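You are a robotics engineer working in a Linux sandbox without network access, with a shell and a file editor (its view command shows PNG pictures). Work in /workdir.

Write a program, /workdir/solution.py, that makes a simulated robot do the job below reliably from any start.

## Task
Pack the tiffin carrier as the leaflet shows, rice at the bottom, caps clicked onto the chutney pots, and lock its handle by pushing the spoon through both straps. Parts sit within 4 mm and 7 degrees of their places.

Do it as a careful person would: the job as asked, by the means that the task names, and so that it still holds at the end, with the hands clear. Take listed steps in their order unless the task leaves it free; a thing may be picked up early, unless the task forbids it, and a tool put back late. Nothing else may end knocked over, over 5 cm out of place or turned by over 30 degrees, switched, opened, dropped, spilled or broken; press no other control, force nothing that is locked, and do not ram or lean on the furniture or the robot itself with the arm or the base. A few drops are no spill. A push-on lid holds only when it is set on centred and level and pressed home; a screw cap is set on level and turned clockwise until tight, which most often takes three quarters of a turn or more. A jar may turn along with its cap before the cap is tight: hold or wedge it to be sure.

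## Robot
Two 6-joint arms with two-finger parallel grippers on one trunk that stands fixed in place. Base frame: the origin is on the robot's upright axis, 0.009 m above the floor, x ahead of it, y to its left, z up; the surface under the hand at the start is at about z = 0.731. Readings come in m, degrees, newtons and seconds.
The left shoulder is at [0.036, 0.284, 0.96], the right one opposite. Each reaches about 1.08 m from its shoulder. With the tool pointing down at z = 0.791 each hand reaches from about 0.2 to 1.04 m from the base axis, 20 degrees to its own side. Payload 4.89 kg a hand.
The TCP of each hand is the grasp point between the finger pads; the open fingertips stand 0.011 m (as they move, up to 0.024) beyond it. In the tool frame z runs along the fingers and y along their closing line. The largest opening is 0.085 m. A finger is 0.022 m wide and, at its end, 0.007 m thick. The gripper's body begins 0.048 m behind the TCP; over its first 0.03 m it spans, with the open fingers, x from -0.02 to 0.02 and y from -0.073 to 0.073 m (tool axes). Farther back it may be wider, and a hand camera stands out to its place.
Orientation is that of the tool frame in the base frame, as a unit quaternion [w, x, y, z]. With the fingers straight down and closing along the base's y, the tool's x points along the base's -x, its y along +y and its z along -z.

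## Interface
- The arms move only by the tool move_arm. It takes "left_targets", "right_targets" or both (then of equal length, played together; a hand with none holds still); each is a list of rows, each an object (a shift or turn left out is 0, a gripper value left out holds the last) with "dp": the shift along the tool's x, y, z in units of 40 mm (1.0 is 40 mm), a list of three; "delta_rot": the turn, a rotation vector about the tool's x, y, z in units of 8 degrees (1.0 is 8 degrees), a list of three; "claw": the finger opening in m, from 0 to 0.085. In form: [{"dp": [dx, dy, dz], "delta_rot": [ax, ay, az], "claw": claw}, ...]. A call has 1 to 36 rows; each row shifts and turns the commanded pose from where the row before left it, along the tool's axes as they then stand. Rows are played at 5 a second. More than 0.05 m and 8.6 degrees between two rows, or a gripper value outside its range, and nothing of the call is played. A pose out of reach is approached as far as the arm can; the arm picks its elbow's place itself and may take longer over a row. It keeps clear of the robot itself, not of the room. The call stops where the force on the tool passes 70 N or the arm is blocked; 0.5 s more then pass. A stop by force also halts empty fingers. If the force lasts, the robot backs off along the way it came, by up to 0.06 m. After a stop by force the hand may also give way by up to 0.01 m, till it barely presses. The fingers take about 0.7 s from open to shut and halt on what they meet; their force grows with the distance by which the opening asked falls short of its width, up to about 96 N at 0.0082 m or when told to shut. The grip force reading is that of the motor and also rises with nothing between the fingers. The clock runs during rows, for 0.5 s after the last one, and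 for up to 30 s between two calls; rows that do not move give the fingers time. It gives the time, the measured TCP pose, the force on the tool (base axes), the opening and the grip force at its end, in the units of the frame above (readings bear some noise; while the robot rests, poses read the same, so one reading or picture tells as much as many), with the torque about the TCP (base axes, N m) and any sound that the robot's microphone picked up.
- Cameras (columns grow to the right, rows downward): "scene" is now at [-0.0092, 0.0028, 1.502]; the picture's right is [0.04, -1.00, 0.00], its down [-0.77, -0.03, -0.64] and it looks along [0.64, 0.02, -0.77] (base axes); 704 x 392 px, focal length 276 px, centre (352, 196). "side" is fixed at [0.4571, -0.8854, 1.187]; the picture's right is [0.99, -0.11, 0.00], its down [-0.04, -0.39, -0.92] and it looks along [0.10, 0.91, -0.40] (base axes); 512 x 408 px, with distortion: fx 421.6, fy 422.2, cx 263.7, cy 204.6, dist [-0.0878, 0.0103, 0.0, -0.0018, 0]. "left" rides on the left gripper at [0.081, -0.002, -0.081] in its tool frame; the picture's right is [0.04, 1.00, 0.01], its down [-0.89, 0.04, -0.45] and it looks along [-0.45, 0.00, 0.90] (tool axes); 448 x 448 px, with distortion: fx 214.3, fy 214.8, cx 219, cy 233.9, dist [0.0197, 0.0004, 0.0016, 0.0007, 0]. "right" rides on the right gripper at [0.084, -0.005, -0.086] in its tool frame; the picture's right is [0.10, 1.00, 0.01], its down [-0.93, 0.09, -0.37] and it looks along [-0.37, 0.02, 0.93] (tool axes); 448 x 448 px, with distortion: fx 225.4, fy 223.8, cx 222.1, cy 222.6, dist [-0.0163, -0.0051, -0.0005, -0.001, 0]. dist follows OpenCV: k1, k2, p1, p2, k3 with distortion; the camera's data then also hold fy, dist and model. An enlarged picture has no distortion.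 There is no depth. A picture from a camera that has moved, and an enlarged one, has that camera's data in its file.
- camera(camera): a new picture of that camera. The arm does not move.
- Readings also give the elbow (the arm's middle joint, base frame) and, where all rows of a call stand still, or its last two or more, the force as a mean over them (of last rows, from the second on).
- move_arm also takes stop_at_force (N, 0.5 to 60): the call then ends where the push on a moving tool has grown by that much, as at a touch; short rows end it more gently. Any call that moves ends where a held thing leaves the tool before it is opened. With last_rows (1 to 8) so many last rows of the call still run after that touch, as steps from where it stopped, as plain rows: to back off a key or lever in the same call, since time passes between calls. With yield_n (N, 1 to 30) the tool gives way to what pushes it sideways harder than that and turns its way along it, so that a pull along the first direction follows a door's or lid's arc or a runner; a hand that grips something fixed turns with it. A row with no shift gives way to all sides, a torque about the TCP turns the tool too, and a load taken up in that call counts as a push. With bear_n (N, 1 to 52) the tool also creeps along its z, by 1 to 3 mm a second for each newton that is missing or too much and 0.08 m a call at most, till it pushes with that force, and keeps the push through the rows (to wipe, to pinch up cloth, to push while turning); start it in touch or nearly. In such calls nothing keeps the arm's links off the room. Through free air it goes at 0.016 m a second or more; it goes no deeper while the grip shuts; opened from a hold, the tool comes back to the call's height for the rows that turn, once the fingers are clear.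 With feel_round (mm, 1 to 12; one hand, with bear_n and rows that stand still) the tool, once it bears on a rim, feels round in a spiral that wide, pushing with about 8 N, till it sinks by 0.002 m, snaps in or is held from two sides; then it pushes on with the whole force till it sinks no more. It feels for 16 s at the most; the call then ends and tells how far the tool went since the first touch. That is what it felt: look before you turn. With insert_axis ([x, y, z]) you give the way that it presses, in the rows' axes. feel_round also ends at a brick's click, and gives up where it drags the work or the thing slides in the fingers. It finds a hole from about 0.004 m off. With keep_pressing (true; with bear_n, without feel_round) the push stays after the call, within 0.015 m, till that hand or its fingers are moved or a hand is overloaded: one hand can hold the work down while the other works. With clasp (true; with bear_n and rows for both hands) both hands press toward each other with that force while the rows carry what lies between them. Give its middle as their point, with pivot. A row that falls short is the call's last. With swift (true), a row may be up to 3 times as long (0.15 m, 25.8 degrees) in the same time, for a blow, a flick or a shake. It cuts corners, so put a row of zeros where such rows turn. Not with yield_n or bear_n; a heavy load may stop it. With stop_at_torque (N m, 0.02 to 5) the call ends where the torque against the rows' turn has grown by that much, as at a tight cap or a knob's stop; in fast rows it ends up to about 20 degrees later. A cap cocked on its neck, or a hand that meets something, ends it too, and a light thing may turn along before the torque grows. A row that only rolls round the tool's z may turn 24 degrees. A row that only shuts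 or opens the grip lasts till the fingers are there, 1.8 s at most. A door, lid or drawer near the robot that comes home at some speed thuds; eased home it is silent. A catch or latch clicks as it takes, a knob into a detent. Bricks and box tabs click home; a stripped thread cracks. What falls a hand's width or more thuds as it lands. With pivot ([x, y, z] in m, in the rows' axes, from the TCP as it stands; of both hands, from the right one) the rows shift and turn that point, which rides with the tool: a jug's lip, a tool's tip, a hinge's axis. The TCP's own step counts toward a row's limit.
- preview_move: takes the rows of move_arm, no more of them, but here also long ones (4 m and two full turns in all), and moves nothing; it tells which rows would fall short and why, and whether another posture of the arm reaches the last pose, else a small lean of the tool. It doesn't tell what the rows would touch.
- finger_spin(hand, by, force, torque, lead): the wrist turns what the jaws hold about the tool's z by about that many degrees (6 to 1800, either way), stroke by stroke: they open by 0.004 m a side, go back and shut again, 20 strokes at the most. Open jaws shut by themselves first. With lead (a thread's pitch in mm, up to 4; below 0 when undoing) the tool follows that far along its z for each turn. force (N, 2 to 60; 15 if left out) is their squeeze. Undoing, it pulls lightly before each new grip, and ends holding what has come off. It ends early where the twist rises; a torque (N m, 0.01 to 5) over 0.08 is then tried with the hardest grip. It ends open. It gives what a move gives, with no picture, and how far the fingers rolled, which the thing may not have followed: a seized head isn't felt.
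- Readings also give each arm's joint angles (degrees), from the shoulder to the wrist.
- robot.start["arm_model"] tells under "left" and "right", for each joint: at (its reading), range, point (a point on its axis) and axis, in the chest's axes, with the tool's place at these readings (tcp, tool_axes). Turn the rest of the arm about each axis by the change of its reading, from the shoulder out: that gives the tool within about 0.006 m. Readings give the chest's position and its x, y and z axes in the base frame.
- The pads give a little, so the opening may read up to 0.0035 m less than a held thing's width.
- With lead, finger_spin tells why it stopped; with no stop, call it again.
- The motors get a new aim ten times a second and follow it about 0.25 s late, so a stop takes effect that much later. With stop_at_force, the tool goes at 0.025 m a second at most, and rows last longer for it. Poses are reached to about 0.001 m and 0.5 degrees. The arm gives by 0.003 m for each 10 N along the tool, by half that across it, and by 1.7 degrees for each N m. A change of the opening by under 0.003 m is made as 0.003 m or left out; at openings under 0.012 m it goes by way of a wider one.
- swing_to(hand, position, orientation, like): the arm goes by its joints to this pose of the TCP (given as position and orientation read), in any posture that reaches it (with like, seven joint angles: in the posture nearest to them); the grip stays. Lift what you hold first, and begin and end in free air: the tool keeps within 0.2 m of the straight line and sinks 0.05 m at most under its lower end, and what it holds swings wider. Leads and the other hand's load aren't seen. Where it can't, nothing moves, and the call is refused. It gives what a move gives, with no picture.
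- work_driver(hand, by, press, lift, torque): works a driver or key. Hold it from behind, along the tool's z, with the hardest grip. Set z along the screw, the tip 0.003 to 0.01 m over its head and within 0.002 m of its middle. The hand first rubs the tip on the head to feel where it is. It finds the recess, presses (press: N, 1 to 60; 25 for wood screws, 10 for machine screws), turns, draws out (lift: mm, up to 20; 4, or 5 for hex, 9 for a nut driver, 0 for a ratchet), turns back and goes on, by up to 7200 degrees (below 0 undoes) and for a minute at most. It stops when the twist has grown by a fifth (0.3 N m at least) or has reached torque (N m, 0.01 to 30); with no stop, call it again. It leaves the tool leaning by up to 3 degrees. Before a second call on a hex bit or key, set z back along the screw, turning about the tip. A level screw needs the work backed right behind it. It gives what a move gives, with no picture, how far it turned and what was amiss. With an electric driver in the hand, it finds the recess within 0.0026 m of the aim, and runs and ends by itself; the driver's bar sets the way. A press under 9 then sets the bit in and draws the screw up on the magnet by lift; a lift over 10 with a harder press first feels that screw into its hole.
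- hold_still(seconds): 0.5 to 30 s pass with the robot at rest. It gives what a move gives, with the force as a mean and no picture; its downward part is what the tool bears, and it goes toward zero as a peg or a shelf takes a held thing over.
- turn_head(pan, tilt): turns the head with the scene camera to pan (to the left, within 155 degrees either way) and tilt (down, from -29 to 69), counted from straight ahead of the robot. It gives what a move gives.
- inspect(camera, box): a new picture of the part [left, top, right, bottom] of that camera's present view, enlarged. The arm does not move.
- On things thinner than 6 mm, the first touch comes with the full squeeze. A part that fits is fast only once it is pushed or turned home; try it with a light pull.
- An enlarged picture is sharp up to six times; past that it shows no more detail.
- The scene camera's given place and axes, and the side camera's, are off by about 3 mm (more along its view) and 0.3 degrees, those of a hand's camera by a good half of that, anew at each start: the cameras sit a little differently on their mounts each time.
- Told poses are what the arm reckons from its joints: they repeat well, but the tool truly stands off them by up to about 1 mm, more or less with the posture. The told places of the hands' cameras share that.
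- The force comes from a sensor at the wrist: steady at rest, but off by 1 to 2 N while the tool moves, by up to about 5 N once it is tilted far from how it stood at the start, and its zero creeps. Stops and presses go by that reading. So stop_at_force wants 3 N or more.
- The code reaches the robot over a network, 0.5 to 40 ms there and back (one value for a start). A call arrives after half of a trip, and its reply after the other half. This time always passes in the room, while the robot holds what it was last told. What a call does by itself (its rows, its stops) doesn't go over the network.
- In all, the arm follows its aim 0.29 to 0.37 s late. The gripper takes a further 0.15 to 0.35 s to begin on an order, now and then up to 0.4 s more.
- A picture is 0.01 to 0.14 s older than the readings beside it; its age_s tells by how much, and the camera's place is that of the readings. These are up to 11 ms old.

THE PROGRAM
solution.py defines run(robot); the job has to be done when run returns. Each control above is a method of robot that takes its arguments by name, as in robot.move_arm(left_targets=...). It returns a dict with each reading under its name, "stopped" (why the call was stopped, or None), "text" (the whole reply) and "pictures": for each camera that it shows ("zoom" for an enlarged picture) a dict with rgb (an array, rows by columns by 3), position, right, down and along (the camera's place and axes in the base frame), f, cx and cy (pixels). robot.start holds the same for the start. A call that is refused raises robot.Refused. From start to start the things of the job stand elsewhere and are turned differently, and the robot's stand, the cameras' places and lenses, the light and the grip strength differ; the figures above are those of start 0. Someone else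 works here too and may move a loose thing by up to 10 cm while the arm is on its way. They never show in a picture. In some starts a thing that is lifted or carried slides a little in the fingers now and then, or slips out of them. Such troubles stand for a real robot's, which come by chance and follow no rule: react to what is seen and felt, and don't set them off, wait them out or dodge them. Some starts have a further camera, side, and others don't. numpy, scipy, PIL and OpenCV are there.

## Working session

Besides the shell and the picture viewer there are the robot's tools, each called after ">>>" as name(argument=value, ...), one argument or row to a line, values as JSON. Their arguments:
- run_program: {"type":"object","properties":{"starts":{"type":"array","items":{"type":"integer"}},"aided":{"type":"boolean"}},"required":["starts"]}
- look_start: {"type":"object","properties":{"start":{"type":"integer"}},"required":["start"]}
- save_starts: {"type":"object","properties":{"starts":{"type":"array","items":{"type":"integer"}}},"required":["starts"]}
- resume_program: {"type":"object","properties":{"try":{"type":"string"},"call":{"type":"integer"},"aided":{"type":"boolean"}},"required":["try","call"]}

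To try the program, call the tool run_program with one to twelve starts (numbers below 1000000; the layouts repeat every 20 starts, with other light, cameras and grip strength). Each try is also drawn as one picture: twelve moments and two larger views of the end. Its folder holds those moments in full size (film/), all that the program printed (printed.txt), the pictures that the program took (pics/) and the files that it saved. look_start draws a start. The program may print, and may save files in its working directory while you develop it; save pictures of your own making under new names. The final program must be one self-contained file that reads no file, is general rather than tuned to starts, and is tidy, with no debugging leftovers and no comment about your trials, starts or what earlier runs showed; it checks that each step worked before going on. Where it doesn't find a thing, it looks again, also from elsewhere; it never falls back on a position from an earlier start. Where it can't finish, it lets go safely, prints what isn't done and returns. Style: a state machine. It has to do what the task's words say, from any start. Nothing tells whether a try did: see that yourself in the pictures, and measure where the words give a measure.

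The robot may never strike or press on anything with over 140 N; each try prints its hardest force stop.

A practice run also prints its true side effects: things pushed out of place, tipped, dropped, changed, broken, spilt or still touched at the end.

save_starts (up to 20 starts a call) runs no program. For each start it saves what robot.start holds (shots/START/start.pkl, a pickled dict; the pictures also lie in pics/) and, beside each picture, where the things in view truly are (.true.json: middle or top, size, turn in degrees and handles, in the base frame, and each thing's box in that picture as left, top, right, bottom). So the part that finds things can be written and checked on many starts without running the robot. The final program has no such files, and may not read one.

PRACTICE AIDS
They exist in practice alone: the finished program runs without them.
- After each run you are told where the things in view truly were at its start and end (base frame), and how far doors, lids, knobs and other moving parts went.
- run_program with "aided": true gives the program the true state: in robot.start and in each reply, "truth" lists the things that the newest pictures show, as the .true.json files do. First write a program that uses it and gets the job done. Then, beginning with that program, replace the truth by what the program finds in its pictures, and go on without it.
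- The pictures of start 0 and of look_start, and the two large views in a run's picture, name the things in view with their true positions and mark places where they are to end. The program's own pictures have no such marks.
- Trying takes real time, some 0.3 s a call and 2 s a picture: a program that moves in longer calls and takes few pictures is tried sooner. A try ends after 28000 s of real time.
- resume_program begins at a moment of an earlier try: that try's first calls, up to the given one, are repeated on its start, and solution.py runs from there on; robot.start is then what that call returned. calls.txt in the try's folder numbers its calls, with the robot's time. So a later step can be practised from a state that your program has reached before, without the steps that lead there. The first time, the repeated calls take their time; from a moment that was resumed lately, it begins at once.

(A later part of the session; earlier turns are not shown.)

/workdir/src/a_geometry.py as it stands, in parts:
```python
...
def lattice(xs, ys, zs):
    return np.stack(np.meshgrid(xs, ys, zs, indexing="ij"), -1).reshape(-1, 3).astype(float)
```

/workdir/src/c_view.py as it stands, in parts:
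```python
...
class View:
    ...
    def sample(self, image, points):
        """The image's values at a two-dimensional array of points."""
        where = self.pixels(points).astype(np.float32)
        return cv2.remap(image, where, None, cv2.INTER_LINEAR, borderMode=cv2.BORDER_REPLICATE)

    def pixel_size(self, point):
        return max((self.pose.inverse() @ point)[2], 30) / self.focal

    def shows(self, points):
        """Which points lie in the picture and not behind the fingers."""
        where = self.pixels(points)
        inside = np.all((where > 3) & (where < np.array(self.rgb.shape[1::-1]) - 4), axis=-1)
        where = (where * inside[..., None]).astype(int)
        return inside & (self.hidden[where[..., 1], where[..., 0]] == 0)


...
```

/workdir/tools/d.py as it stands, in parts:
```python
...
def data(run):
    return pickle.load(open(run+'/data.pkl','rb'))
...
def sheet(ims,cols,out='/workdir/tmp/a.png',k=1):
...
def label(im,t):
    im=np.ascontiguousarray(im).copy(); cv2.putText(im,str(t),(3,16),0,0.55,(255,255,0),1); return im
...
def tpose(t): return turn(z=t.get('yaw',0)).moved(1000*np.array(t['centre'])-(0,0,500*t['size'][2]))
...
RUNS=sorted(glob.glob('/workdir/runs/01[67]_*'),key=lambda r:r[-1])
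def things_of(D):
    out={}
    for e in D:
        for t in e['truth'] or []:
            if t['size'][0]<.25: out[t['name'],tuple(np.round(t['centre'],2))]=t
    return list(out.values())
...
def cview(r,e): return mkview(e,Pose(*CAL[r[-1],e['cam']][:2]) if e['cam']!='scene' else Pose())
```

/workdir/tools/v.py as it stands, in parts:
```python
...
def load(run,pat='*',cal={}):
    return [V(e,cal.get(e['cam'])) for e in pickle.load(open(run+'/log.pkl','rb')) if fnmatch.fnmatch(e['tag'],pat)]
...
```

```bash
cd /workdir && cat src/d_parts.py src/e_sight.py
```

```text
# ------------------------------------------------------------------------------------------------------- parts

TIN_RADIUS, TIN_HEIGHT, TIN_WALL, TIN_FLOOR, TIN_PITCH = 63.45, 47.0, 1.25, 4.5, 43.0
FRAME_FLOOR, STRAP_AT, STRAP_TOP, SLOT_SILL = 3.3, 67.6, 172.6, 155.3
BOARD_HEIGHT = 11.3


@dataclass
class Outline:
    """Edge points with their tangents.

    Seen from the eye, the part's own colour lies left of an outer edge (sense 1), right of an inner edge (-1), and
    on either side of an edge of sense 0.
    """
    points: np.ndarray
    tangents: np.ndarray
    sense: np.ndarray

    def __add__(self, other):
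        return Outline(np.r_[self.points, other.points], np.r_[self.tangents, other.tangents],
                       np.r_[self.sense, other.sense])

    def __getitem__(self, which):
        return Outline(self.points[which], self.tangents[which], self.sense[which])

    def placed(self, pose, scale=1.0):
        return Outline(pose @ (scale * self.points), self.tangents @ pose.axes.T, self.sense)

    def both_ends(self):
        return self + self.placed(turn(z=180))

    def inner(self):
        return Outline(self.points, self.tangents, -self.sense)

    def either_side(self):
        return Outline(self.points, self.tangents, 0 * self.sense)


def trace(corners, spacing=2.0, closed=False):
    corners = np.array(corners, float)
    if closed:
        corners = np.r_[corners, corners[:1]]
    sides = np.diff(corners, axis=0)
    marks = np.r_[0, np.cumsum(np.linalg.norm(sides, axis=1))]
    count = int(marks[-1] / spacing) + 1
    along = (np.arange(count) + 0.5) * marks[-1] / count
    side = np.searchsorted(marks, along) - 1
    tangents = unit(sides[side])
    return Outline(corners[side] + tangents * (along - marks[side])[:, None], tangents, np.ones(count))


def flat(corners, z, spacing=2.0, closed=False):
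    return trace([(x, y, z) for x, y in corners], spacing, closed)


def ring(radius, z, spacing=2.0):
    return trace(circle(radius, z, 180), spacing, closed=True)


def silhouette(points, eye, spacing=1.5):
    """The outline of the convex solid that the points span."""
    toward = unit(eye - points.mean(axis=0))
    right = unit(np.cross((0, 1, 0), toward))
    seen = (points - eye) @ np.c_[right, np.cross(toward, right)] / ((eye - points) @ toward)[:, None]
    return trace(points[cv2.convexHull(np.float32(1000 * seen), returnPoints=False)[:, 0]], spacing, closed=True)


def revolved(profile):
    return np.vstack([circle(radius, z, 60) for radius, z in profile])


def rim(radius, wall, z, spacing):
    return ring(radius, z, spacing) + ring(radius - wall, z, 2 * spacing).inner()


def tin_outline(eye):
    lug = flat([(65.5, -1.45), (74.3, -1.45), (74.3, 1.45), (65.5, 1.45)], TIN_HEIGHT - 9.8, 1.2)
    lugs = (lug.placed(shift(y=10.8)) + lug.placed(shift(y=-10.8))).both_ends()
    rays = eye - lugs.points
    past_rim = apart(lugs.points + rays * 9.8 / rays[:, 2:], 0) > TIN_RADIUS + 1
    return rim(TIN_RADIUS, TIN_WALL, TIN_HEIGHT, 3) + lugs[past_rim]


def strap_outline(eye, lowest, spacing):
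    faces = STRAP_AT + np.array([-1.4, 1.4])
    corners = np.r_[lattice(faces, (-8.25, 8.25), (lowest, STRAP_TOP - 7.8)), lattice(faces, (-3.5, 3.5), STRAP_TOP)]
    strap = silhouette(corners, eye, spacing).either_side()
    return strap[strap.points[:, 2] > lowest + 1]


def straps_outline(eye, lowest=SLOT_SILL - 6, spacing=0.8):
    half_turn = turn(z=180)
    return strap_outline(eye, lowest, spacing) + strap_outline(half_turn @ eye, lowest, spacing).placed(half_turn)


def frame_outline(eye):
    disc = ring(61.6, FRAME_FLOOR, 3)
    return disc[np.abs(disc.points[:, 1]) > 10] + straps_outline(eye, FRAME_FLOOR, 4)


def idli_outline(eye):
    return silhouette(revolved(IDLI_PROFILE), eye)


IDLI_PROFILE = [(12, 0), (19, 3), (22.3, 7), (22.95, 10.5), (22.3, 14), (19, 18), (12, 20.5)]


def pot_outline(eye):
    return rim(21.5, 1.0, 27.0, 1.5)


def cap_outline(eye):
    return silhouette(revolved([(24.5, 0), (24.5, 9.8), (23.5, 11)]), eye)


def laddu_outline(eye):
    return silhouette(revolved([(15.15 * np.cos(a), 16.7 + 15.15 * np.sin(a)) for a in np.linspace(-1.2, 1.2, 15)]), eye)


def lid_outline(eye):
    return ring(63.4, 6.5, 3) + ring(23, 18).either_side()


def handle_outline(eye):
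    end = flat([(20, -12.25), (73.6, -12.25), (73.6, 12.25), (20, 12.25)], 4.0)
    slot = flat([(65.35, -9), (69.85, -9), (69.85, 9), (65.35, 9)], 4.0, 1.2, closed=True).inner()
    return (end + slot).both_ends()


def spoon_outline(eye):
    stem = flat([(-55, -4.25), (92, -4.25), (99, -2), (99, 2), (92, 4.25), (-55, 4.25)], 3.0)
    bowl = trace(circle(1, 3.0, 60) * (21, 14.5, 1) - (78, 0, 0), closed=True)
    return stem + bowl[bowl.points[:, 0] < -59]


PALE, WARM, BLUE = np.array([0.25, 0.3, 0.45]), np.array([0.6, 0.1, -0.7]), np.array([-0.6, 0.0, 0.6])


@dataclass(eq=False)
class Kind:
    """What the parts of one sort have in common."""
    name: str
    outline: callable
    radius: float
    height: float
    level: float
    tint: np.ndarray = field(default_factory=lambda: PALE)
    period: int = 0

    def seen(self, pose, scale, eye):
        return self.outline(pose.inverse() @ eye / scale).placed(pose, scale)


RICE_TIN = Kind("rice tin", tin_outline, 74, 47, 47)
QUARTERED_TIN = Kind("quartered tin", tin_outline, 74, 47, 47)
GREEN_TIN = Kind("green tin", tin_outline, 74, 47, 47)
FRAME = Kind("frame", frame_outline, 72, 172, 3.3)
STRAPS = Kind("straps", straps_outline, 70, 172, 165)
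IDLI = Kind("idli", idli_outline, 23, 21, 10.5)
POT = Kind("pot", pot_outline, 21.5, 27, 27)
CAP = Kind("cap", cap_outline, 24.5, 11, 5.5, BLUE)
LADDU = Kind("laddu", laddu_outline, 16, 32, 16.7, WARM)
LID = Kind("lid", lid_outline, 63.4, 18, 6.5)
HANDLE = Kind("handle", handle_outline, 75, 55, 4, period=180)
SPOON = Kind("spoon", spoon_outline, 99, 6, 3, period=360)


# --------------------------------------------------------------------------------------- finding and measuring

@dataclass
class Fit:
    """A part's pose and size, and the share of its visible outline that lies on edges in the pictures."""
    pose: Pose
    scale: float
    quality: float
    correction: Pose


def nearest_edges(view, outline, tint, reach):
    """For each outline point: the direction across the edge, the way to the best edge, and that edge's strength."""
    across = unit(np.cross(outline.tangents, view.pose.p - outline.points))
    step = view.pixel_size(outline.points.mean(axis=0))
    count = max(2, int(reach / step) + 1)
    offsets = np.arange(-count - 2, count + 3)
    line = outline.points[:, None] + across[:, None] * (offsets * step)[:, None]
    profile = sum(view.sample(view.tones, line + outline.tangents[:, None] * step * k) for k in (-1.5, 0, 1.5)) / 3
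    fall = (profile[:, :-2] - profile[:, 2:]) / 2
    sense = outline.sense[:, None]
    strength = np.where(sense, sense * (fall @ tint), np.sqrt((fall ** 2).mean(axis=2)))
    before, here, after = strength[:, :-2], strength[:, 1:-1], strength[:, 2:]
    merit = np.where((here >= before) & (here > after), here, 0) * np.exp(-0.5 * (offsets[2:-2] / count) ** 2)
    best = np.arange(len(merit)), merit.argmax(axis=1)
    fraction = 0.5 * (after - before)[best] / np.maximum((2 * here - before - after)[best], 1e-6)
    return across, (offsets[2:-2][best[1]] + np.clip(fraction, -0.5, 0.5)) * step, here[best] * (merit[best] > 0)


def fit(kind, views, guess, scale, slack, reaches=(3, 2, 1, 0.6), pivot=None):
    """Lays a part's outline onto the edges in the views.

    The slack says how far each unknown may be off: shift and turn in the pivot's axes, then, where given, the
    scale, and shift and turn of the camera on its mount.
    """
    pivot = pivot or guess
    slack = np.r_[slack, np.zeros(13 - len(slack))]
    found, gone = Fit(guess, scale, 0.0, Pose()), np.zeros(13)
    for reach in reaches:
        middle = (found.pose @ guess.inverse() @ pivot).p
        slopes, errors, strengths = [], [], []
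        for view in views:
            outline = kind.seen(found.pose, found.scale, view.pose.p)
            outline = outline[view.shows(outline.points)]
            if len(outline.points) < 8:
                continue
            across, error, strength = nearest_edges(view, outline, kind.tint, reach)
            levers, rays = outline.points - middle, outline.points - view.pose.p
            slopes.append(np.c_[across @ pivot.axes, np.radians(np.cross(levers, across)) @ pivot.axes,
                                np.sum((outline.points - found.pose.p) * across, axis=1),
                                -across @ view.pose.axes, -np.radians(np.cross(rays, across)) @ view.pose.axes])
            errors.append(error)
            strengths.append(strength)
        if not slopes:
            return Fit(guess, scale, 0.0, Pose())
        slopes, errors = np.vstack(slopes) * slack, np.concatenate(errors)
        trust = np.clip(np.concatenate(strengths) / 4 - 0.25, 0, 1)
        change = np.zeros(13)
        for spread in np.geomspace(reach, max(reach / 4, 0.2), 8):
            weighted = slopes.T * 2 * trust / (1 + ((errors - slopes @ change) / spread) ** 2) ** 2
            change = np.linalg.solve(weighted @ slopes + np.eye(13), weighted @ errors - gone)
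        gone += change
        quality = np.mean((np.abs(errors - slopes @ change) < 0.5) & (trust > 0.1))
        change *= slack
        about = Pose(middle, pivot.axes)
        pose = about @ turn(*change[3:6]).moved(change[:3]) @ about.inverse() @ found.pose
        nudge = turn(*change[10:]).moved(change[7:10])
        for view in views:
            view.pose = view.pose @ nudge
        found = Fit(pose, found.scale * (1 + change[6]), quality, found.correction @ nudge)
    return found


def spot(kind, view, around, extent, scale, yaws=(0,), cell=1.5, most=1):
    """Slides a part's outline over the level plane round a pose; gives the best (score, pose) pairs."""
    margin = int(1.4 * kind.radius * scale / cell) + 3
    xs, ys = (cell * np.arange(-int(half / cell) - margin, int(half / cell) + margin + 1) for half in extent)
    middle = around.p + UP * kind.level * scale
    plane = (middle + lattice(xs, ys, 0)).reshape(len(xs), len(ys), 3)
    blur = 0.4 * cell / view.pixel_size(middle)
    plan = view.sample(cv2.GaussianBlur(view.tones @ np.float32(kind.tint), (0, 0), blur), plane)
    rise = np.array(np.gradient(cv2.GaussianBlur(plan, (0, 0), 0.7)))
    rise *= view.shows(plane) / np.sqrt(rise[0] ** 2 + rise[1] ** 2 + 16)
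    scores = []
    for yaw in yaws:
        outline = kind.seen(around @ turn(z=yaw), scale, view.pose.p)
        outline = outline[outline.sense > 0]
        rays = outline.points - view.pose.p
        cells = np.rint((view.pose.p + rays * (middle - view.pose.p)[2] / rays[:, 2:] - middle)[:, :2] / cell)
        cells = tuple(np.clip(cells.astype(int) + margin, 0, 2 * margin).T)
        inward = unit(np.cross(outline.tangents, rays)[:, :2]) / len(rays)
        score = 0
        for axis in (0, 1):
            stencil = np.zeros((2 * margin + 1,) * 2, np.float32)
            np.add.at(stencil, cells, inward[:, axis])
            score = score + cv2.matchTemplate(rise[axis], stencil, cv2.TM_CCORR)
        scores.append(score)
    best, turned = np.max(scores, axis=0), np.argmax(scores, axis=0)
    peaks = np.argwhere(best == cv2.dilate(best, np.ones((int(20 / cell) | 1,) * 2)))
    peaks = peaks[np.argsort(-best[tuple(peaks.T)])[:most]]
    return [(float(best[i, j]), around.moved((xs[i + margin], ys[j + margin], 0)) @ turn(z=yaws[turned[i, j]]))
            for i, j in peaks]


def support(kind, views, pose, scale):
    """How well a part's outline at a pose is borne out by the views, from 0 to 1."""
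    borne = [np.zeros(1)]
    for view in views:
        outline = kind.seen(pose, scale, view.pose.p)
        _, error, strength = nearest_edges(view, outline, kind.tint, 1.2)
        borne.append((np.clip(strength / 6, 0, 1) * np.exp(-error ** 2))[view.shows(outline.points)])
    return np.concatenate(borne).mean()


def triangulate(kind, views, guess, scale, extent):
    """Spots a part near a guess in each view and puts it where the lines of sight meet."""
    lift = UP * kind.level * scale
    weights, total = 1e-3 * np.eye(3), 1e-3 * (guess.p + lift)
    for view in views:
        _, pose = spot(kind, view, guess, (extent, extent), scale, np.arange(-6, 7) if kind.period else (0,), 1.0)[0]
        ray = unit(pose.p + lift - view.pose.p)
        weights += np.eye(3) - np.outer(ray, ray)
        total += view.pose.p - ray * (ray @ view.pose.p)
    return Pose(np.linalg.solve(weights, total) - lift, pose.axes)
```

```bash
cd /workdir && cat src/g_arm.py dev/log.py tools/d.py; cat dev/collect.py
```

```text
# -------------------------------------------------------------------------------------------------------- arms

class Arm:
    """One arm with its gripper and camera."""

    ROW_SHIFT, ROW_TURN, ROWS_A_SECOND, ROWS_A_CALL = 40.0, 8.0, 5, 36
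    ELBOW_ROOM = 535.0

    def __init__(self, robot, name):
        self.robot, self.name = robot, name
        self.side = 1 if name == "left" else -1
        self.reading = robot.start
        self.goal = self.pose
        self.row_axes = self.pose.axes
        self.camera = Camera(robot, name, self.pose)

        model = robot.start["arm_model"][name]
        joints, axes = 1000 * np.array(model["point"]), np.array(model["axis"])
        self.shoulder = joints[0] + 1000 * np.array(robot.start["chest position"])
        self.span = sum(np.linalg.norm(np.cross(joints[b] - joints[a], axes[1])) for a, b in ((1, 3), (3, 4)))
        self.wrist_aside = (joints[5] - joints[0]) @ axes[1]
        self.wrist_link = abs((joints[6] - joints[5]) @ axes[5])
        self.hand_length = abs((1000 * np.array(model["tcp"]) - joints[5]) @ axes[6])
        self.parking = down().moved(self.shoulder + (440, self.wrist_aside, 220))
        self.bench = Pose()

    @property
    def pose(self):
        w, x, y, z = self.reading[self.name + "_orientation"]
        return Pose(1000 * np.array(self.reading[self.name + "_position"]), Rotation.from_quat([x, y, z, w]).as_matrix())

    @property
    def opening(self):
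        return min(1000 * self.reading[self.name + "_gripper_width"], WIDE_OPEN)

    @property
    def squeeze(self):
        return self.reading[self.name + "_grip_force"]

    @property
    def force(self):
        return np.array(self.reading[self.name + "_force"])

    def posture(self, tool):
        """The arm's heading at a tool pose, the tool's turn against that, and where the forearm ends."""
        wrist = tool.p - self.hand_length * tool.axes[:, 2] - self.shoulder
        heading = np.arctan2(wrist[1], wrist[0]) - np.arcsin(np.clip(self.wrist_aside / np.hypot(*wrist[:2]), -1, 1))
        across = np.array([-np.sin(heading), np.cos(heading), 0])
        joint = wrist - self.wrist_link * unit(np.cross(tool.axes[:, 2], across)) - self.wrist_aside * across
        return np.degrees(heading), wrap((tool @ turn(y=180)).yaw - np.degrees(heading)), joint

    def reaches(self, *tools):
        """Whether the poses lie within the joints' ranges and keep the forearm over the bench, away from walls."""
        return all(abs(twist) < 155 and np.hypot(*joint[:2]) > 130 and np.linalg.norm(joint) < self.span - 12
                   and abs((self.bench.inverse() @ (self.shoulder + joint))[1]) < self.ELBOW_ROOM
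                   for _, twist, joint in map(self.posture, tools))

    def steps(self, start, end, speed):
        """Poses along a straight line, one a row, turning the way round that the wrist allows."""
        yaws = [sum(self.posture(pose)[:2]) for pose in (start, end)]
        leans = [(pose @ down(yaw).inverse()).rotation for pose, yaw in zip((start, end), yaws)]
        swing = abs(yaws[1] - yaws[0]) + np.linalg.norm(leans[1] - leans[0])
        count = int(max(np.linalg.norm(end.p - start.p) * self.ROWS_A_SECOND / speed, swing / self.ROW_TURN)) + 1
        line = np.linspace(np.r_[start.p, leans[0], yaws[0]], np.r_[end.p, leans[1], yaws[1]], count + 1)
        return [(turn(*at[3:6]) @ down(at[6])).moved(at[:3]) for at in line[1:]]

    def play(self, rows, **options):
        """Plays rows and tells whether they ran to their end."""
        self.reading = self.robot.move_arm(**{self.name + "_targets": rows}, **options)
        return not self.reading["stopped"] and "out of reach" not in self.reading["text"]

    def try_move(self, *poses, speed=200.0, opening=None, rest=1, **options):
        """Moves through the poses and tells whether the hand got there."""
        path = [self.goal]
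        for pose in poses:
            path += self.steps(path[-1], pose, speed)
        path += path[-1:] * rest
        for first in range(0, len(path) - 1, self.ROWS_A_CALL):
            piece, rows, turned = path[first:first + self.ROWS_A_CALL + 1], [], 0.0
            for before, after in zip(piece, piece[1:]):
                step = before.inverse() @ after
                rows.append({"dp": ((after.p - before.p) @ self.row_axes / self.ROW_SHIFT).tolist(),
                             "delta_rot": (step.rotation / self.ROW_TURN).tolist()})
                if opening is not None:
                    rows[-1]["claw"] = float(np.clip(opening, 0, WIDE_OPEN)) / 1000
                self.row_axes = self.row_axes @ step.axes
                turned += np.linalg.norm(step.rotation)
            self.goal = piece[-1]
            if not self.play(rows, **options):
                if turned > 0.01 or np.linalg.norm(Pose(axes=self.row_axes.T @ self.pose.axes).rotation) > 1.5:
                    self.goal, self.row_axes = self.pose, self.pose.axes
                self.goal = Pose(self.pose.p, self.goal.axes)
                return False
        return True

    def move(self, *poses, **options):
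        if not self.try_move(*poses, **options):
            raise Trouble(f"the {self.name} arm did not get where it was sent")

    def settle(self, pose, **options):
        """Goes to a pose close by, making up for what the arm stands off its goal."""
        self.goal = self.pose
        self.move(pose, speed=60, rest=2, **options)

    def claw(self, opening):
        self.play([{"claw": float(np.clip(opening, 0, WIDE_OPEN)) / 1000}])

    def view(self, point, radius):
        return self.camera.view(point, radius, self.pose, self.opening)

    def viewpoint(self, point, direction, distance, yaw):
        """The pose whose camera sees a point, clear of the fingers, from a direction."""
        direction = unit(np.array(direction, float))
        lean = turn(*np.degrees(np.arccos(direction[2])) * unit(np.cross(UP, direction)))
        return (lean @ down(yaw, 8)).moved(point + distance * direction) @ Pose(-self.camera.mount.p)


# ---- development wrapper (never part of the final file)
import pickle, time, traceback
LOG = []


class Tap:
    def __init__(self, robot):
        self._robot, self.start, self.Refused = robot, robot.start, robot.Refused
        LOG.append(("start", {}, robot.start))

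    def __getattr__(self, name):
        def call(**kw):
            try:
                reply = getattr(self._robot, name)(**kw)
            except self.Refused as e:
                LOG.append((name, kw, ("refused", str(e))))
                raise
            LOG.append((name, kw, reply))
            return reply
        return call


_run = run


def run(robot):
    t0 = time.time()
    try:
        _run(Tap(robot))
    finally:
        pickle.dump(LOG, open("log.pkl", "wb"))
        print("real %.0f s, cpu %.0f s" % (time.time() - t0, time.process_time()))
import sys,pickle,glob,fnmatch,json,types
import numpy as np,cv2
np.set_printoptions(precision=2,suppress=True,linewidth=200)
for _f in sorted(glob.glob('/workdir/src/*.py')): exec(compile(open(_f).read(),_f,'exec'))
def data(run):
    return pickle.load(open(run+'/data.pkl','rb'))
def mkview(e,corr=Pose()):
    return View(e['pic'],corr,e['tool'] and Pose(*e['tool']),e['opening'])
def sheet(ims,cols,out='/workdir/tmp/a.png',k=1):
    if k!=1: ims=[cv2.resize(i,None,fx=k,fy=k,interpolation=cv2.INTER_AREA) for i in ims]
    rows=[ims[i:i+cols] for i in range(0,len(ims),cols)]
    W=max(sum(i.shape[1] for i in r) for r in rows); Hh=sum(max(i.shape[0] for i in r) for r in rows)
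    M=np.zeros((Hh,W,3),np.uint8); y=0
    for r in rows:
        x=0
        for i in r: M[y:y+i.shape[0],x:x+i.shape[1]]=i if i.ndim==3 else i[...,None]; x+=i.shape[1]
        y+=max(i.shape[0] for i in r)
    cv2.imwrite(out,M[...,::-1])
def label(im,t):
    im=np.ascontiguousarray(im).copy(); cv2.putText(im,str(t),(3,16),0,0.55,(255,255,0),1); return im
def kind_of(name):
    for k,K in (('rice','RICE_TIN'),('quartered','QUARTERED_TIN'),('green','GREEN_TIN'),('frame','FRAME'),('idli','IDLI'),('chutney','POT'),('cap','CAP'),('laddu','LADDU'),('lid','LID'),('handle','HANDLE'),('spoon','SPOON')):
        if k in name: return globals()[K]
def tpose(t): return turn(z=t.get('yaw',0)).moved(1000*np.array(t['centre'])-(0,0,500*t['size'][2]))
def draw(v,kind,pose,scale,k=1,col=(0,255,0),im=None):
    im=cv2.resize(v.rgb,None,fx=k,fy=k,interpolation=cv2.INTER_CUBIC) if im is None else im
    o=kind.seen(pose,scale,v.pose.p); vis=v.shows(o.points)
    for u,s in zip((v.pixels(o.points)+.5)*k-.5,vis):
        if abs(u).max()<5000: cv2.circle(im,(int(round(u[0])),int(round(u[1]))),1,col if s else (255,0,0),-1)
    return im
RUNS=sorted(glob.glob('/workdir/runs/01[67]_*'),key=lambda r:r[-1])
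def things_of(D):
    out={}
    for e in D:
        for t in e['truth'] or []:
            if t['size'][0]<.25: out[t['name'],tuple(np.round(t['centre'],2))]=t
    return list(out.values())
CAL=pickle.load(open('/workdir/tmp/cal.pkl','rb'))
def cview(r,e): return mkview(e,Pose(*CAL[r[-1],e['cam']][:2]) if e['cam']!='scene' else Pose())


def run(robot):
    arms = {n: Arm(robot, n) for n in ("left", "right")}
    scene = Camera(robot, "scene")
    data = []
    truth = {}
    def keep(tag, v, **kw):
        r = LOG[-1][2]
        for t in r.get("truth", []): truth[(t["name"], tuple(np.round(t["centre"], 2)))] = t
        data.append(dict(tag=tag, pic=r["pictures"]["zoom"], cam=LOG[-1][1]["camera"], tool=v.tool and (v.tool.p, v.tool.axes), opening=v.opening, truth=r.get("truth"), **kw))
    try:
        for a in arms.values(): a.move(a.parking)
        for x, y in product((470, 780), (-370, 0, 370)):
            keep("scene", scene.view((x, y, 750), 180))
        things = [t for t in robot.camera(camera="scene")["truth"] if t["size"][0] < .25]
        sp = [t for t in things if "spoon" in t["name"]][0]
        if not any("frame" in t["name"] for t in things):
            things.append(dict(name="frame", centre=np.array(sp["centre"]) + turn(z=sp["yaw"] + 90) @ (.185, 0, .03), size=[.2, .2, .17]))
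        for a in arms.values():
            a.bench = turn(z=sp["yaw"] + 90).moved(1000 * np.array(sp["centre"])); a.ELBOW_ROOM = 500
            a.parking = down().moved(a.bench @ (-70, 330 * a.side, 420)); a.move(a.parking)
        for a in arms.values():
            def look(tag, c, rad, d, dist, yaw=None, **kw):
                ps = [p for dy in (0,.15,.3,.45) for y in sorted(range(-135,136,45),key=lambda y:abs(y-(yaw or 0))) for p in [a.viewpoint(c, np.array(d)-(0,dy*a.side,0), dist, y)] if a.reaches(p)]
                if not ps: print("no view", tag); return
                if not a.try_move(ps[0], rest=2): print(a.reading["text"][-300:])
                keep(tag, a.view(c, rad), err=a.pose.p - ps[0].p, **kw)
            tins = [t for t in things if t["name"].endswith(" tin")]
            t = min(tins, key=lambda t: apart(1000 * np.array(t["centre"]), a.shoulder)); c = 1000 * np.array(t["centre"]) + (0, 0, 24)
            for d, dist, yaw in [((0, 0, 1), 270, 0), ((-.5, 0, 1), 290, 0), ((0, -.5, 1), 300, -90), ((.35, 0, 1), 290, -45), ((0, .5, 1), 300, 0), ((-.2, 0, 1), 280, 90), ((0, 0, 1), 430, 45)]:
                look("cal", c, 90, d, dist, yaw, thing=t)
            for t in sorted(things, key=lambda t: t["centre"][1]):
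                c = 1000 * np.array(t["centre"])
                if (c[1] - 1000 * sp["centre"][1]) * a.side < -35: continue
                to = unit((a.shoulder - c) * (1, 1, 0)); across = np.cross(UP, to)
                k = 0.15 + max(0, apart(c, a.shoulder) - 720) / 500
                for s in (-1, 1) if c[1] < 250 else (-2.2, -.2):
                    look(t["name"], c, t["size"][0] * 500 + 22, UP + k * to + s * .22 * across, 310, thing=t)
            for x in (500, 750):
                look("sweep", np.array([x, 300 * a.side, 750]), 300, (-.1, 0, 1), 400)
            a.move(a.parking)
    finally:
        pickle.dump((data, list(truth.values())), open("data.pkl", "wb")); LOG.clear()
```

```bash
cd /workdir && cat tmp/t1.py; echo ------; cat tmp/t2.py; echo ------; cat tmp/t3.py; echo -----; cat tmp/t4.py; ls exp; ls shots; ls start0/pics
```

```text
import sys; sys.path.insert(0,'tools')
from d import *
cal={}
for r in RUNS:
    D,T=data(r)
    for cam in ('left','right'):
        es=[e for e in D if e['tag']=='cal' and e['cam']==cam]; vs=[mkview(e) for e in es]; t=es[0]['thing']; g=tpose(t)
        f=fit(RICE_TIN,vs,g,t['size'][0]/.1486,[8,8,8,0,0,5,.03,2,2,2,.2,.2,.2],(6,4,3,2,1,.6,.6))
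        cal[r[-1],cam]=(f.correction.p,f.correction.axes,f.scale)
        print(r[-1],cam,len(vs),f.pose.p-g.p,round(wrap(f.pose.yaw-g.yaw),1),'s %.4f (%.3f) q %.2f'%(f.scale,[x for x in T if 'spoon' in x['name']][0]['size'][0]/.198,f.quality),'z %.1f'%f.pose.p[2],f.correction.p,f.correction.rotation)
pickle.dump(cal,open('tmp/cal.pkl','wb'))
print({k:(v[:3]*1000,np.degrees(v[3:])) for k,v in pickle.load(open('tmp/cal0.pkl','rb')).items()})
------
import sys; sys.path.insert(0,'tools')
from d import *
import time
rows=[]
def colour(kind,v,pose,s):
    pts=np.array([circle(kind.radius*k,kind.level,24) for k in (.15,.3,.45,.6,1.25)]); t=v.sample(v.tones,pose@(pts*s))
    a=t[:4].reshape(-1,3); m=a.mean(0); o=np.median(t[4],axis=0)
    return (m[0]-m[2])/m.mean(),(m[1]-(m[0]+m[2])/2)/m.mean(),m.mean()/o.mean(),a.mean(1).std()/m.mean()
t0=time.time()
for r in RUNS:
    D,_=data(r); T=things_of(D); s=CAL[r[-1],'left'][2]; z=tpose([t for t in T if 'rice' in t['name']][0]).p[2]
    for e in D:
        if e['tag'] not in('scene','sweep'): continue
        v=cview(r,e); h,w=v.rgb.shape[:2]; d=v.pose.axes@np.r_[(np.array([w/2,h/2 if w>h else h/3])-v.middle)/v.focal,1]; c=v.pose.p+d*(z-v.pose.p[2])/d[2]
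        for K in (RICE_TIN,FRAME,LID,IDLI,POT,CAP,LADDU,HANDLE,SPOON):
            for sc,p in spot(K,v,Pose(c+(0,0,10*(K is SPOON))),(190,230),s,range(0,K.period or 1,4),2.5 if K.period else 1.5,most=6):
                near=[t for t in T if apart(tpose(t).p,p.p)<14]; ins=[t for t in T if apart(tpose(t).p,p.p)<t['size'][1]*500+15]
                rows.append((r[-1],e['tag'],K.name,sc,near[0]['name'] if near else ('in ' +ins[0]['name'] if ins else '-'),p.p,colour(K,v,p,s),str(near[0]['centre']) if near else ''))
print(time.time()-t0)
pickle.dump(rows,open('tmp/rows.pkl','wb'))
------
import sys; sys.path.insert(0,'tools')
from d import *
rows=pickle.load(open('tmp/rows.pkl','rb'))
best={}
for r in rows:
    k=(r[0],r[1],r[2],r[4],r[7] or str(np.round(r[5][:2]/25)))
    if k not in best or r[3]>best[k][3]: best[k]=r
from collections import defaultdict
G=defaultdict(list)
for r in best.values():
    if r[3]>.3: G[r[2],r[4]].append((r[3],)+r[6])
for k in sorted(G):
    a=np.array(G[k])
    if a[:,0].max()>.38: print('%-9s %-26s n=%3d'%(*k,len(a)),' '.join('%s %5.2f..%5.2f'%(n,x.min(),x.max()) for n,x in zip(('sc','warm','green','ratio','sd'),a.T)))
-----
import sys; sys.path.insert(0,'tools')
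from d import *
from collections import defaultdict
res=defaultdict(list); ims=defaultdict(list)
for r in RUNS:
    D,_=data(r); G=defaultdict(list)
    for e in D:
        if 'thing' in e and e['tag']!='cal': G[e['cam'],e['tag'],str(e['thing']['centre'])].append(e)
    for (cam,name,_),es in G.items():
        K=kind_of(name)
        if len(es)<2 or (len(sys.argv)>1 and K.name not in sys.argv[1:]): continue
        t=es[0]['thing']; g=tpose(t); vs=[cview(r,e) for e in es]; s=(CAL[r[-1],'left'][2]+CAL[r[-1],'right'][2])/2
        if K is FRAME: g=g.raised(42)
        p=triangulate(K,vs,g.moved((4,-3,3)),s,25)
        if 'tin' in K.name or K is FRAME: p=max((p@turn(z=a) for a in np.arange(0,180,1.5)),key=lambda q:support(K,vs,q,s))
        tl=15*(K in(IDLI,CAP,POT,LID))
        f=fit(K,vs,p,s,[5,5,5,tl,tl,3*(not tl)],(4,3,2,2,1,1,.6),pivot=p.raised(K.level))
        f2=fit(K,vs,p,s,[5,5,5,0,0,3*(not tl),.03])
        ff=f if t.get('tilt') else f2
        d=ff.pose@(0,0,t['size'][2]*500)-1000*np.array(t['centre'])
        if t.get('tilt') or f.pose.tilt>5: print(r[-1],name,'tilt',t.get('tilt'),round(f.pose.tilt,1),d,round(f.quality,2),round(f2.quality,2))
        elif K is FRAME: print(r[-1],cam,f2.pose.p,round(f2.pose.yaw%180,2),round(f2.scale/s,3),round(f2.quality,2))
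        else: res[K.name].append(np.r_[d,wrap(f2.pose.yaw-g.yaw,180),100*(f2.scale/s-1),f.pose.tilt,f2.quality])
        for v in vs: ims[K.name].append(draw(v,K,ff.pose,ff.scale))
for k,a in res.items():
    a=np.array(a); print('%-14s'%k,len(a),'mean',a.mean(0),'maxdev',abs(a-a.mean(0)).max(0))
pickle.dump(dict(ims),open('tmp/ims.pkl','wb'))
clear.py
e1.py
e10.py
e2.py
e3.py
e4.py
e5.py
e6.py
e7.py
e8.py
e9.py
lib0.py
lib1.py
0
1
2
3
4
5
6
7
8
9
000_left.json
000_left.png
000_right.json
000_right.png
000_scene.json
000_scene.png
000_side.json
000_side.png
```

View /workdir/start0/pics/000_scene.png

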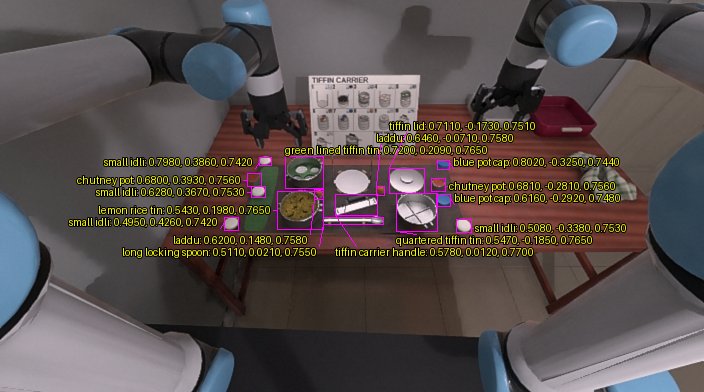

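```bash
cd /workdir && cat > tmp/t5.py <<'E'
import sys; sys.path.insert(0,'tools')
from d import *
ims=[]
for r in RUNS:
    D,_=data(r); T=things_of(D); z=tpose([t for t in T if 'rice' in t['name']][0]).p[2]
    xs=np.arange(1050,330,-1.6); ys=np.arange(660,-600,-1.6)
    P=lattice(xs,ys,z).reshape(len(xs),len(ys),3); im=np.zeros(P.shape,np.uint8)
    for e in D:
        if e['tag']=='scene':
            v=cview(r,e); m=v.shows(P); im[m]=v.sample(v.rgb,P)[m]
    ims.append(label(im,r[-1]))
    print(r[-1],v.rgb.shape,v.pixel_size(np.array([780,370,z])))
sheet(ims,2)
E
python tmp/t5.py
```

```text
0 (392, 704, 3) 0.9220333419974274
1 (392, 704, 3) 0.9175996912941596
2 (392, 704, 3) 0.924826923630066
3 (392, 704, 3) 0.9205326424899342
4 (392, 704, 3) 0.9141778572412952
6 (392, 704, 3) 0.9188826645216388
7 (392, 704, 3) 0.9226306706913453
9 (392, 704, 3) 0.9230799009276677
```

View /workdir/tmp/a.png

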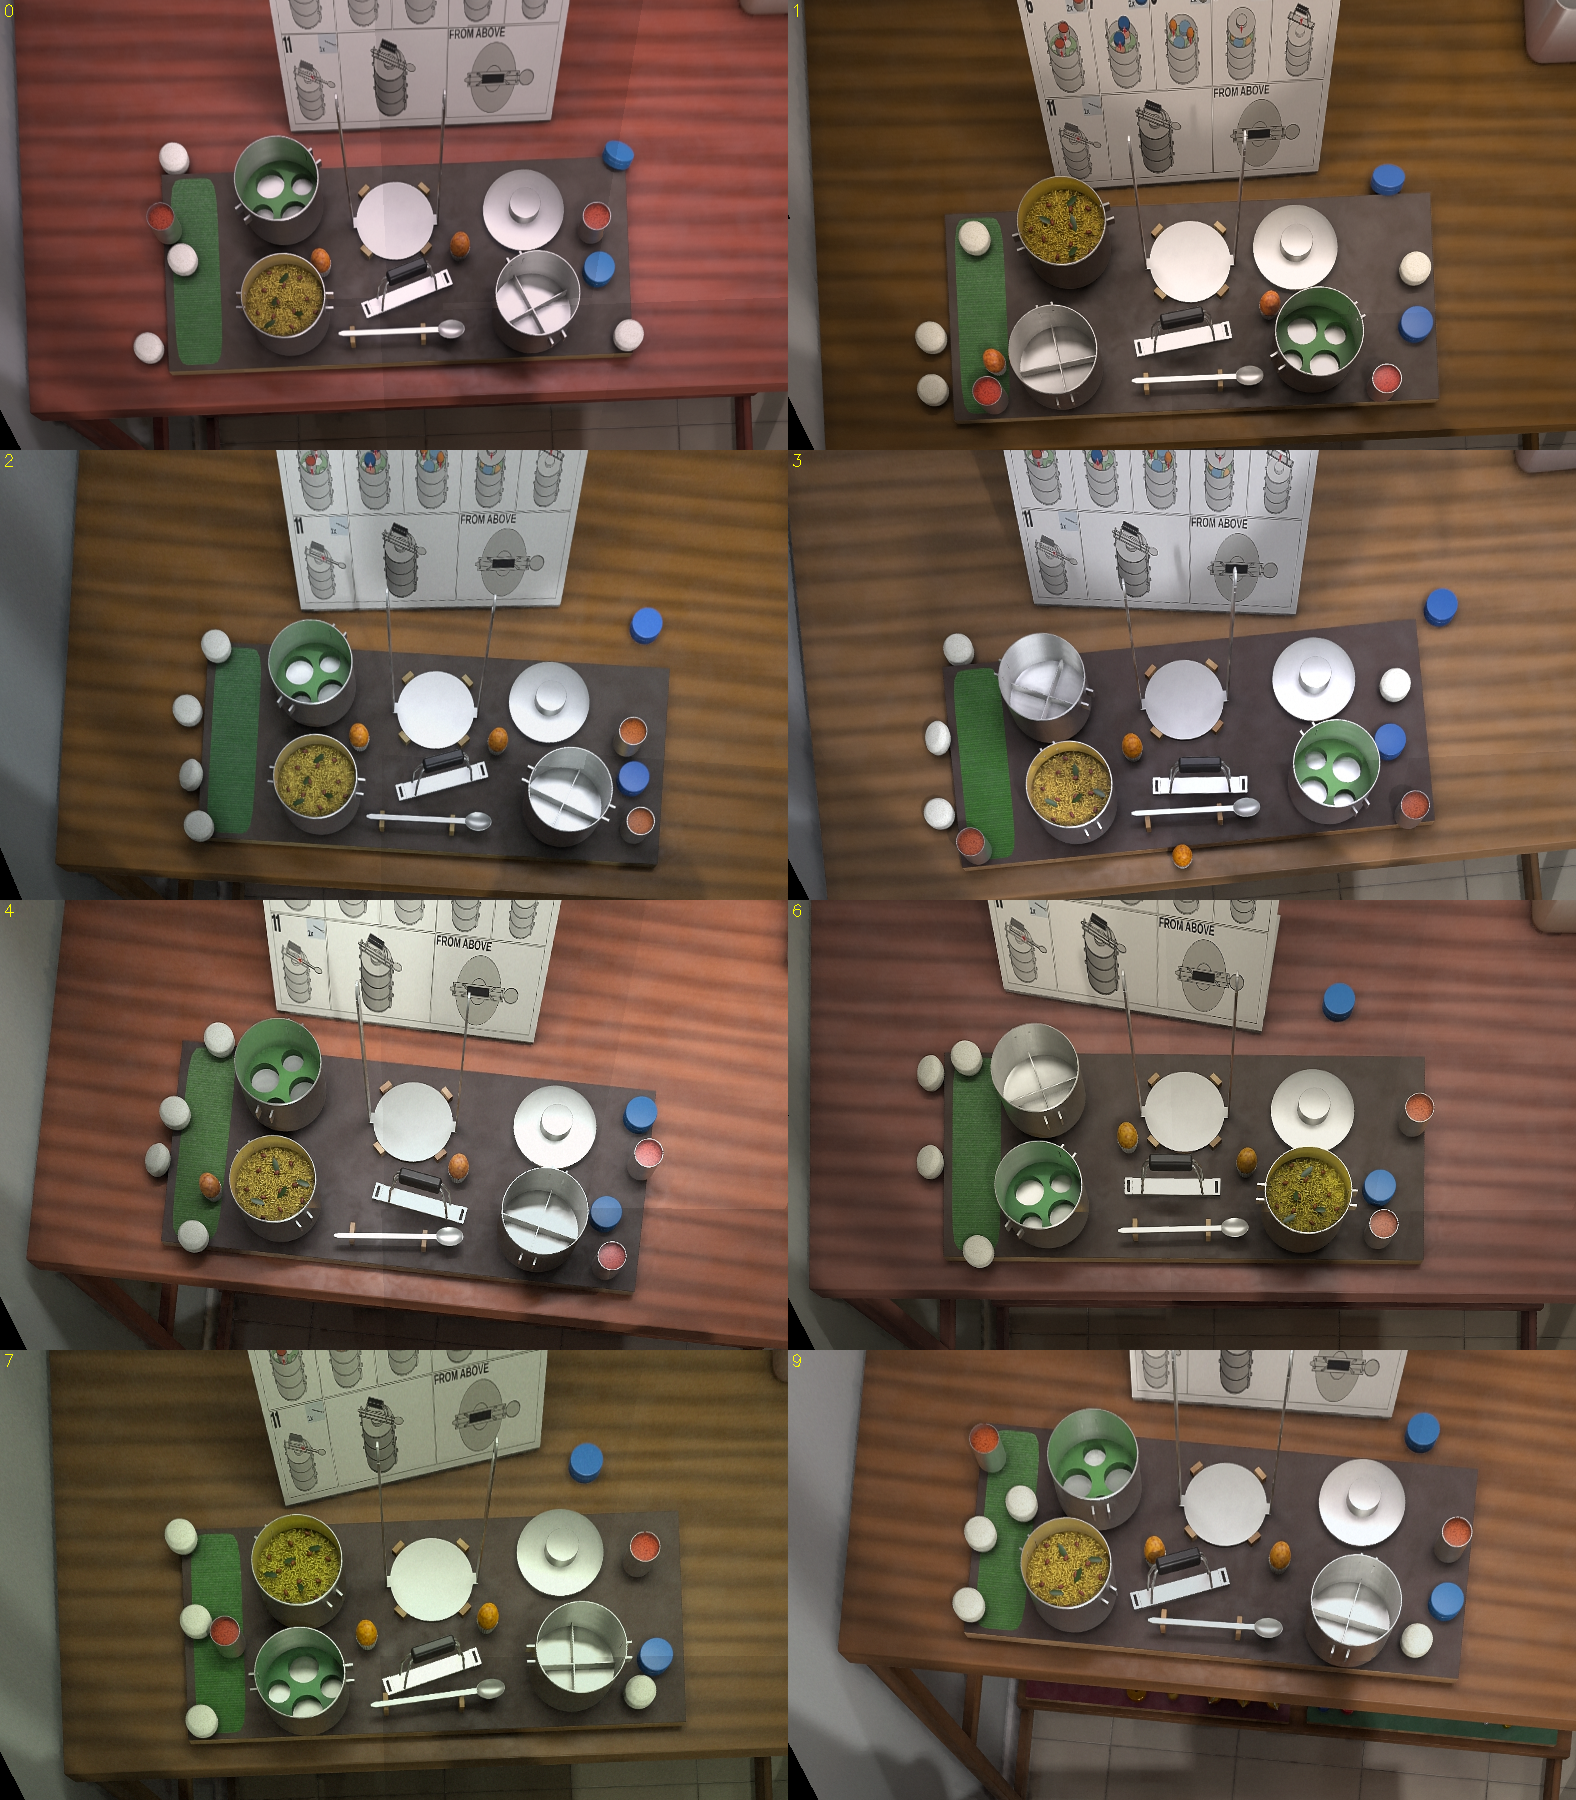

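```bash
cd /workdir && cat tools/sheet.py; python - <<'E'
import pickle,glob
for r in sorted(glob.glob('runs/0*')):
    try: L=pickle.load(open(r+'/log.pkl','rb'))
    except Exception as e: print(r,e); continue
    print(r,[ (e['tag']) for e in L if isinstance(e,dict) and 'pic' in e])
E
```

```text
import sys,pickle,numpy as np,cv2,fnmatch
run=sys.argv[1]; cols=int(sys.argv[2]); pats=sys.argv[3:]
L=pickle.load(open(run+'/log.pkl','rb'))
ims=[]
for p in pats:
  for e in L:
    if fnmatch.fnmatch(e['tag'],p):
        im=np.ascontiguousarray(e['pic']['rgb'][...,::-1]); cv2.putText(im,e['tag'],(3,14),0,0.5,(0,255,255),1); ims.append(im)
w=max(i.shape[1] for i in ims);h=max(i.shape[0] for i in ims)
M=np.zeros((h*((len(ims)+cols-1)//cols),w*cols,3),np.uint8)
for k,i in enumerate(ims): M[(k//cols)*h:(k//cols)*h+i.shape[0],(k%cols)*w:(k%cols)*w+i.shape[1]]=i
cv2.imwrite('tmp/a.png',M)
runs/002_start0 [Errno 2] No such file or directory: 'runs/002_start0/log.pkl'
runs/003_start0 ['a', 'a', 'b', 'b_lid', 'b_pot', 'b_cap', 'b_strap', 'c', 'c_strap', 'c_strap2', 'c_base', 'c_laddu', 'c_handle', 'd', 'd_quart', 'd_idli', 'd_lid', 'e', 'e_handle', 'e_spoon', 'e_spoon_tip', 'e_spoon_bowl', 'claw0.06', 'claw0.047', 'claw0.03', 'claw0.012', 'claw0', 'f', 'f_green', 'g', 'g_rice', 'g_green', 'g_side', 'g_scene']
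runs/004_start0 ['cal_left_0', 'cal_left_1', 'cal_left_2', 'cal_left_3', 'cal_left_4', 'cal_left_5', 'cal_left_6', 'cal_left_7', 'cal_left_8', 'fr_left_0_base', 'fr_left_0_a', 'fr_left_0_b', 'fr_left_1_base', 'fr_left_1_a', 'fr_left_1_b', 'fr_left_2_base', 'fr_left_2_a', 'fr_left_2_b', 'fr_left_3_base', 'fr_left_3_a', 'fr_left_3_b', 'cal_right_0', 'cal_right_1', 'cal_right_2', 'cal_right_3', 'cal_right_4', 'cal_right_5', 'cal_right_6', 'cal_right_7', 'cal_right_8', 'fr_right_0_base', 'fr_right_0_a', 'fr_right_0_b', 'fr_right_1_base', 'fr_right_1_a', 'fr_right_1_b', 'fr_right_2_base', 'fr_right_2_a', 'fr_right_2_b', 'fr_right_3_base', 'fr_right_3_a', 'fr_right_3_b', 'leaf1', 'leaf2', 'grip1', 'grip2', 'grip3', 'grip4', 'grip5']
runs/005_start0 ['rice_held0', 'rice_over', 'rice_overz', 'rice_scene', 'rice_side', 'rice_done', 'quart_held0', 'quart_over', 'quart_overz', 'quart_scene', 'quart_side', 'quart_done']
runs/006_start0 ['i0', 'i1', 'i_0.047', 'i_0.046', 'i_0.0455', 'i_0.045', 'i_0.044', 'l0', 'l_0.033', 'l_0.032', 'l_0.0315', 'l_0.031', 'l_0.03']
runs/007_start0 ['i_0.045', 'i_0.044', 'i_0.043', 'i_0.042', 'i_0.04', 'i_0.037', 'i_end', 'l0', 'l_0.032', 'l_0.031', 'l_0.03', 'l_0.029', 'l_0.027']
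runs/008_start0 ['idli1.5_0', 'idli1.5_1', 'idli1.5_2', 'idli1.5_3', 'idli1.5_4', 'idli2.2_0', 'idli2.2_1', 'idli2.2_2', 'idli2.2_3', 'idli2.2_4', 'idli3.0_0', 'idli3.0_1', 'idli3.0_2', 'idli3.0_3', 'idli3.0_4', 'laddu1.0_0', 'laddu1.0_1', 'laddu1.0_2', 'laddu1.0_3', 'laddu1.0_4', 'idli4.0_0', 'idli4.0_1', 'idli4.0_2', 'idli4.0_3', 'idli4.0_4', 'laddu2.0_0', 'laddu2.0_1', 'laddu2.0_2', 'laddu2.0_3', 'laddu2.0_4']
runs/009_start0 ['idli1_over', 'idli1_near', 'idli1_in', 'idli1_done', 'idli2_over', 'idli2_near', 'idli2_in', 'idli2_done', 'idli3_over', 'idli3_near', 'idli3_in', 'idli3_done', 'idli4_over', 'idli4_near', 'idli4_in', 'idli4_done', 'green_held0', 'green_over', 'green_overz', 'green_scene', 'green_side', 'green_done', 'pot1_over', 'pot1_near', 'pot1_in', 'pot1_done', 'pot2_over', 'pot2_near', 'pot2_in', 'pot2_done', 'cap1_over', 'cap1_near', 'cap1_in', 'cap1_done']
runs/010_start0 ['cap1', 'tc0', 'tc1', 'laddu1_over', 'laddu1_near', 'laddu1_in', 'laddu1_done', 'laddu2_over', 'laddu2_near', 'laddu2_in', 'laddu2_done', 'lid_over', 'lid_near', 'lid_in', 'lid_done', 'h_pre', 'h_grip', 'h_over', 'h_overz', 'h_scene', 'h_a', 'h_b', 'h_done']
runs/011_start0 ['h_pre', 'h_grip', 'h_over', 'h_overz', 'h_a', 'h_L', 'h_done', 's_pre', 's_grip', 's_over', 's_tip', 's_L', 's_scene']
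runs/012_start0 ['top0', 'top0a', 'top0b', 'top1', 'top1a', 'top1b', 'top2', 'top2a', 'top2b', 'h_pre', 'h_grip', 'h_overz', 'h_a', 'h_b', 'h_scene']
runs/013_start0 ['top', 'topa', 'topb', 'h_overz', 'h_a', 'h_b', 'h_a2', 'h_b2', 'h_done', 's_pre', 's_grip', 's_grip_tip', 's_up', 's_up_tip', 's_wait', 's_wait_tip', 's_moved', 's_moved_tip']
runs/014_start0 ['s90', 's90_sc', 'L90', 'L90w', 'L90b', 's71', 's71_sc', 'L71', 's55', 's55_sc', 'L55', 's62', 's62_sc', 'L62', 's82', 's82_sc', 'L82', 'done', 'done_sc', 'Ldone']
runs/015_start0 ['s90', 's90_sc', 'L90', 'L90w', 'L90b', 's71', 's71_sc', 'L71', 's55', 's55_sc', 'L55', 's62', 's62_sc', 'L62', 's82', 's82_sc', 'L82', 'done', 'done_sc', 'Ldone']
runs/016_start1 []
runs/016_start3 []
runs/017_start0 []
runs/017_start2 []
runs/017_start4 []
runs/017_start6 []
runs/017_start7 []
runs/017_start9 []
```

```bash
cd /workdir && python tools/sheet.py runs/009_start0 4 idli1_over idli1_near idli2_in idli4_done green_held0 green_over pot1_over pot2_near pot2_done cap1_over cap1_near cap1_done; cp tmp/a.png tmp/b.png; python tools/sheet.py runs/010_start0 4 cap1 tc0 tc1 laddu1_over laddu1_near laddu2_done lid_over lid_done
```

```text
(no output)
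```

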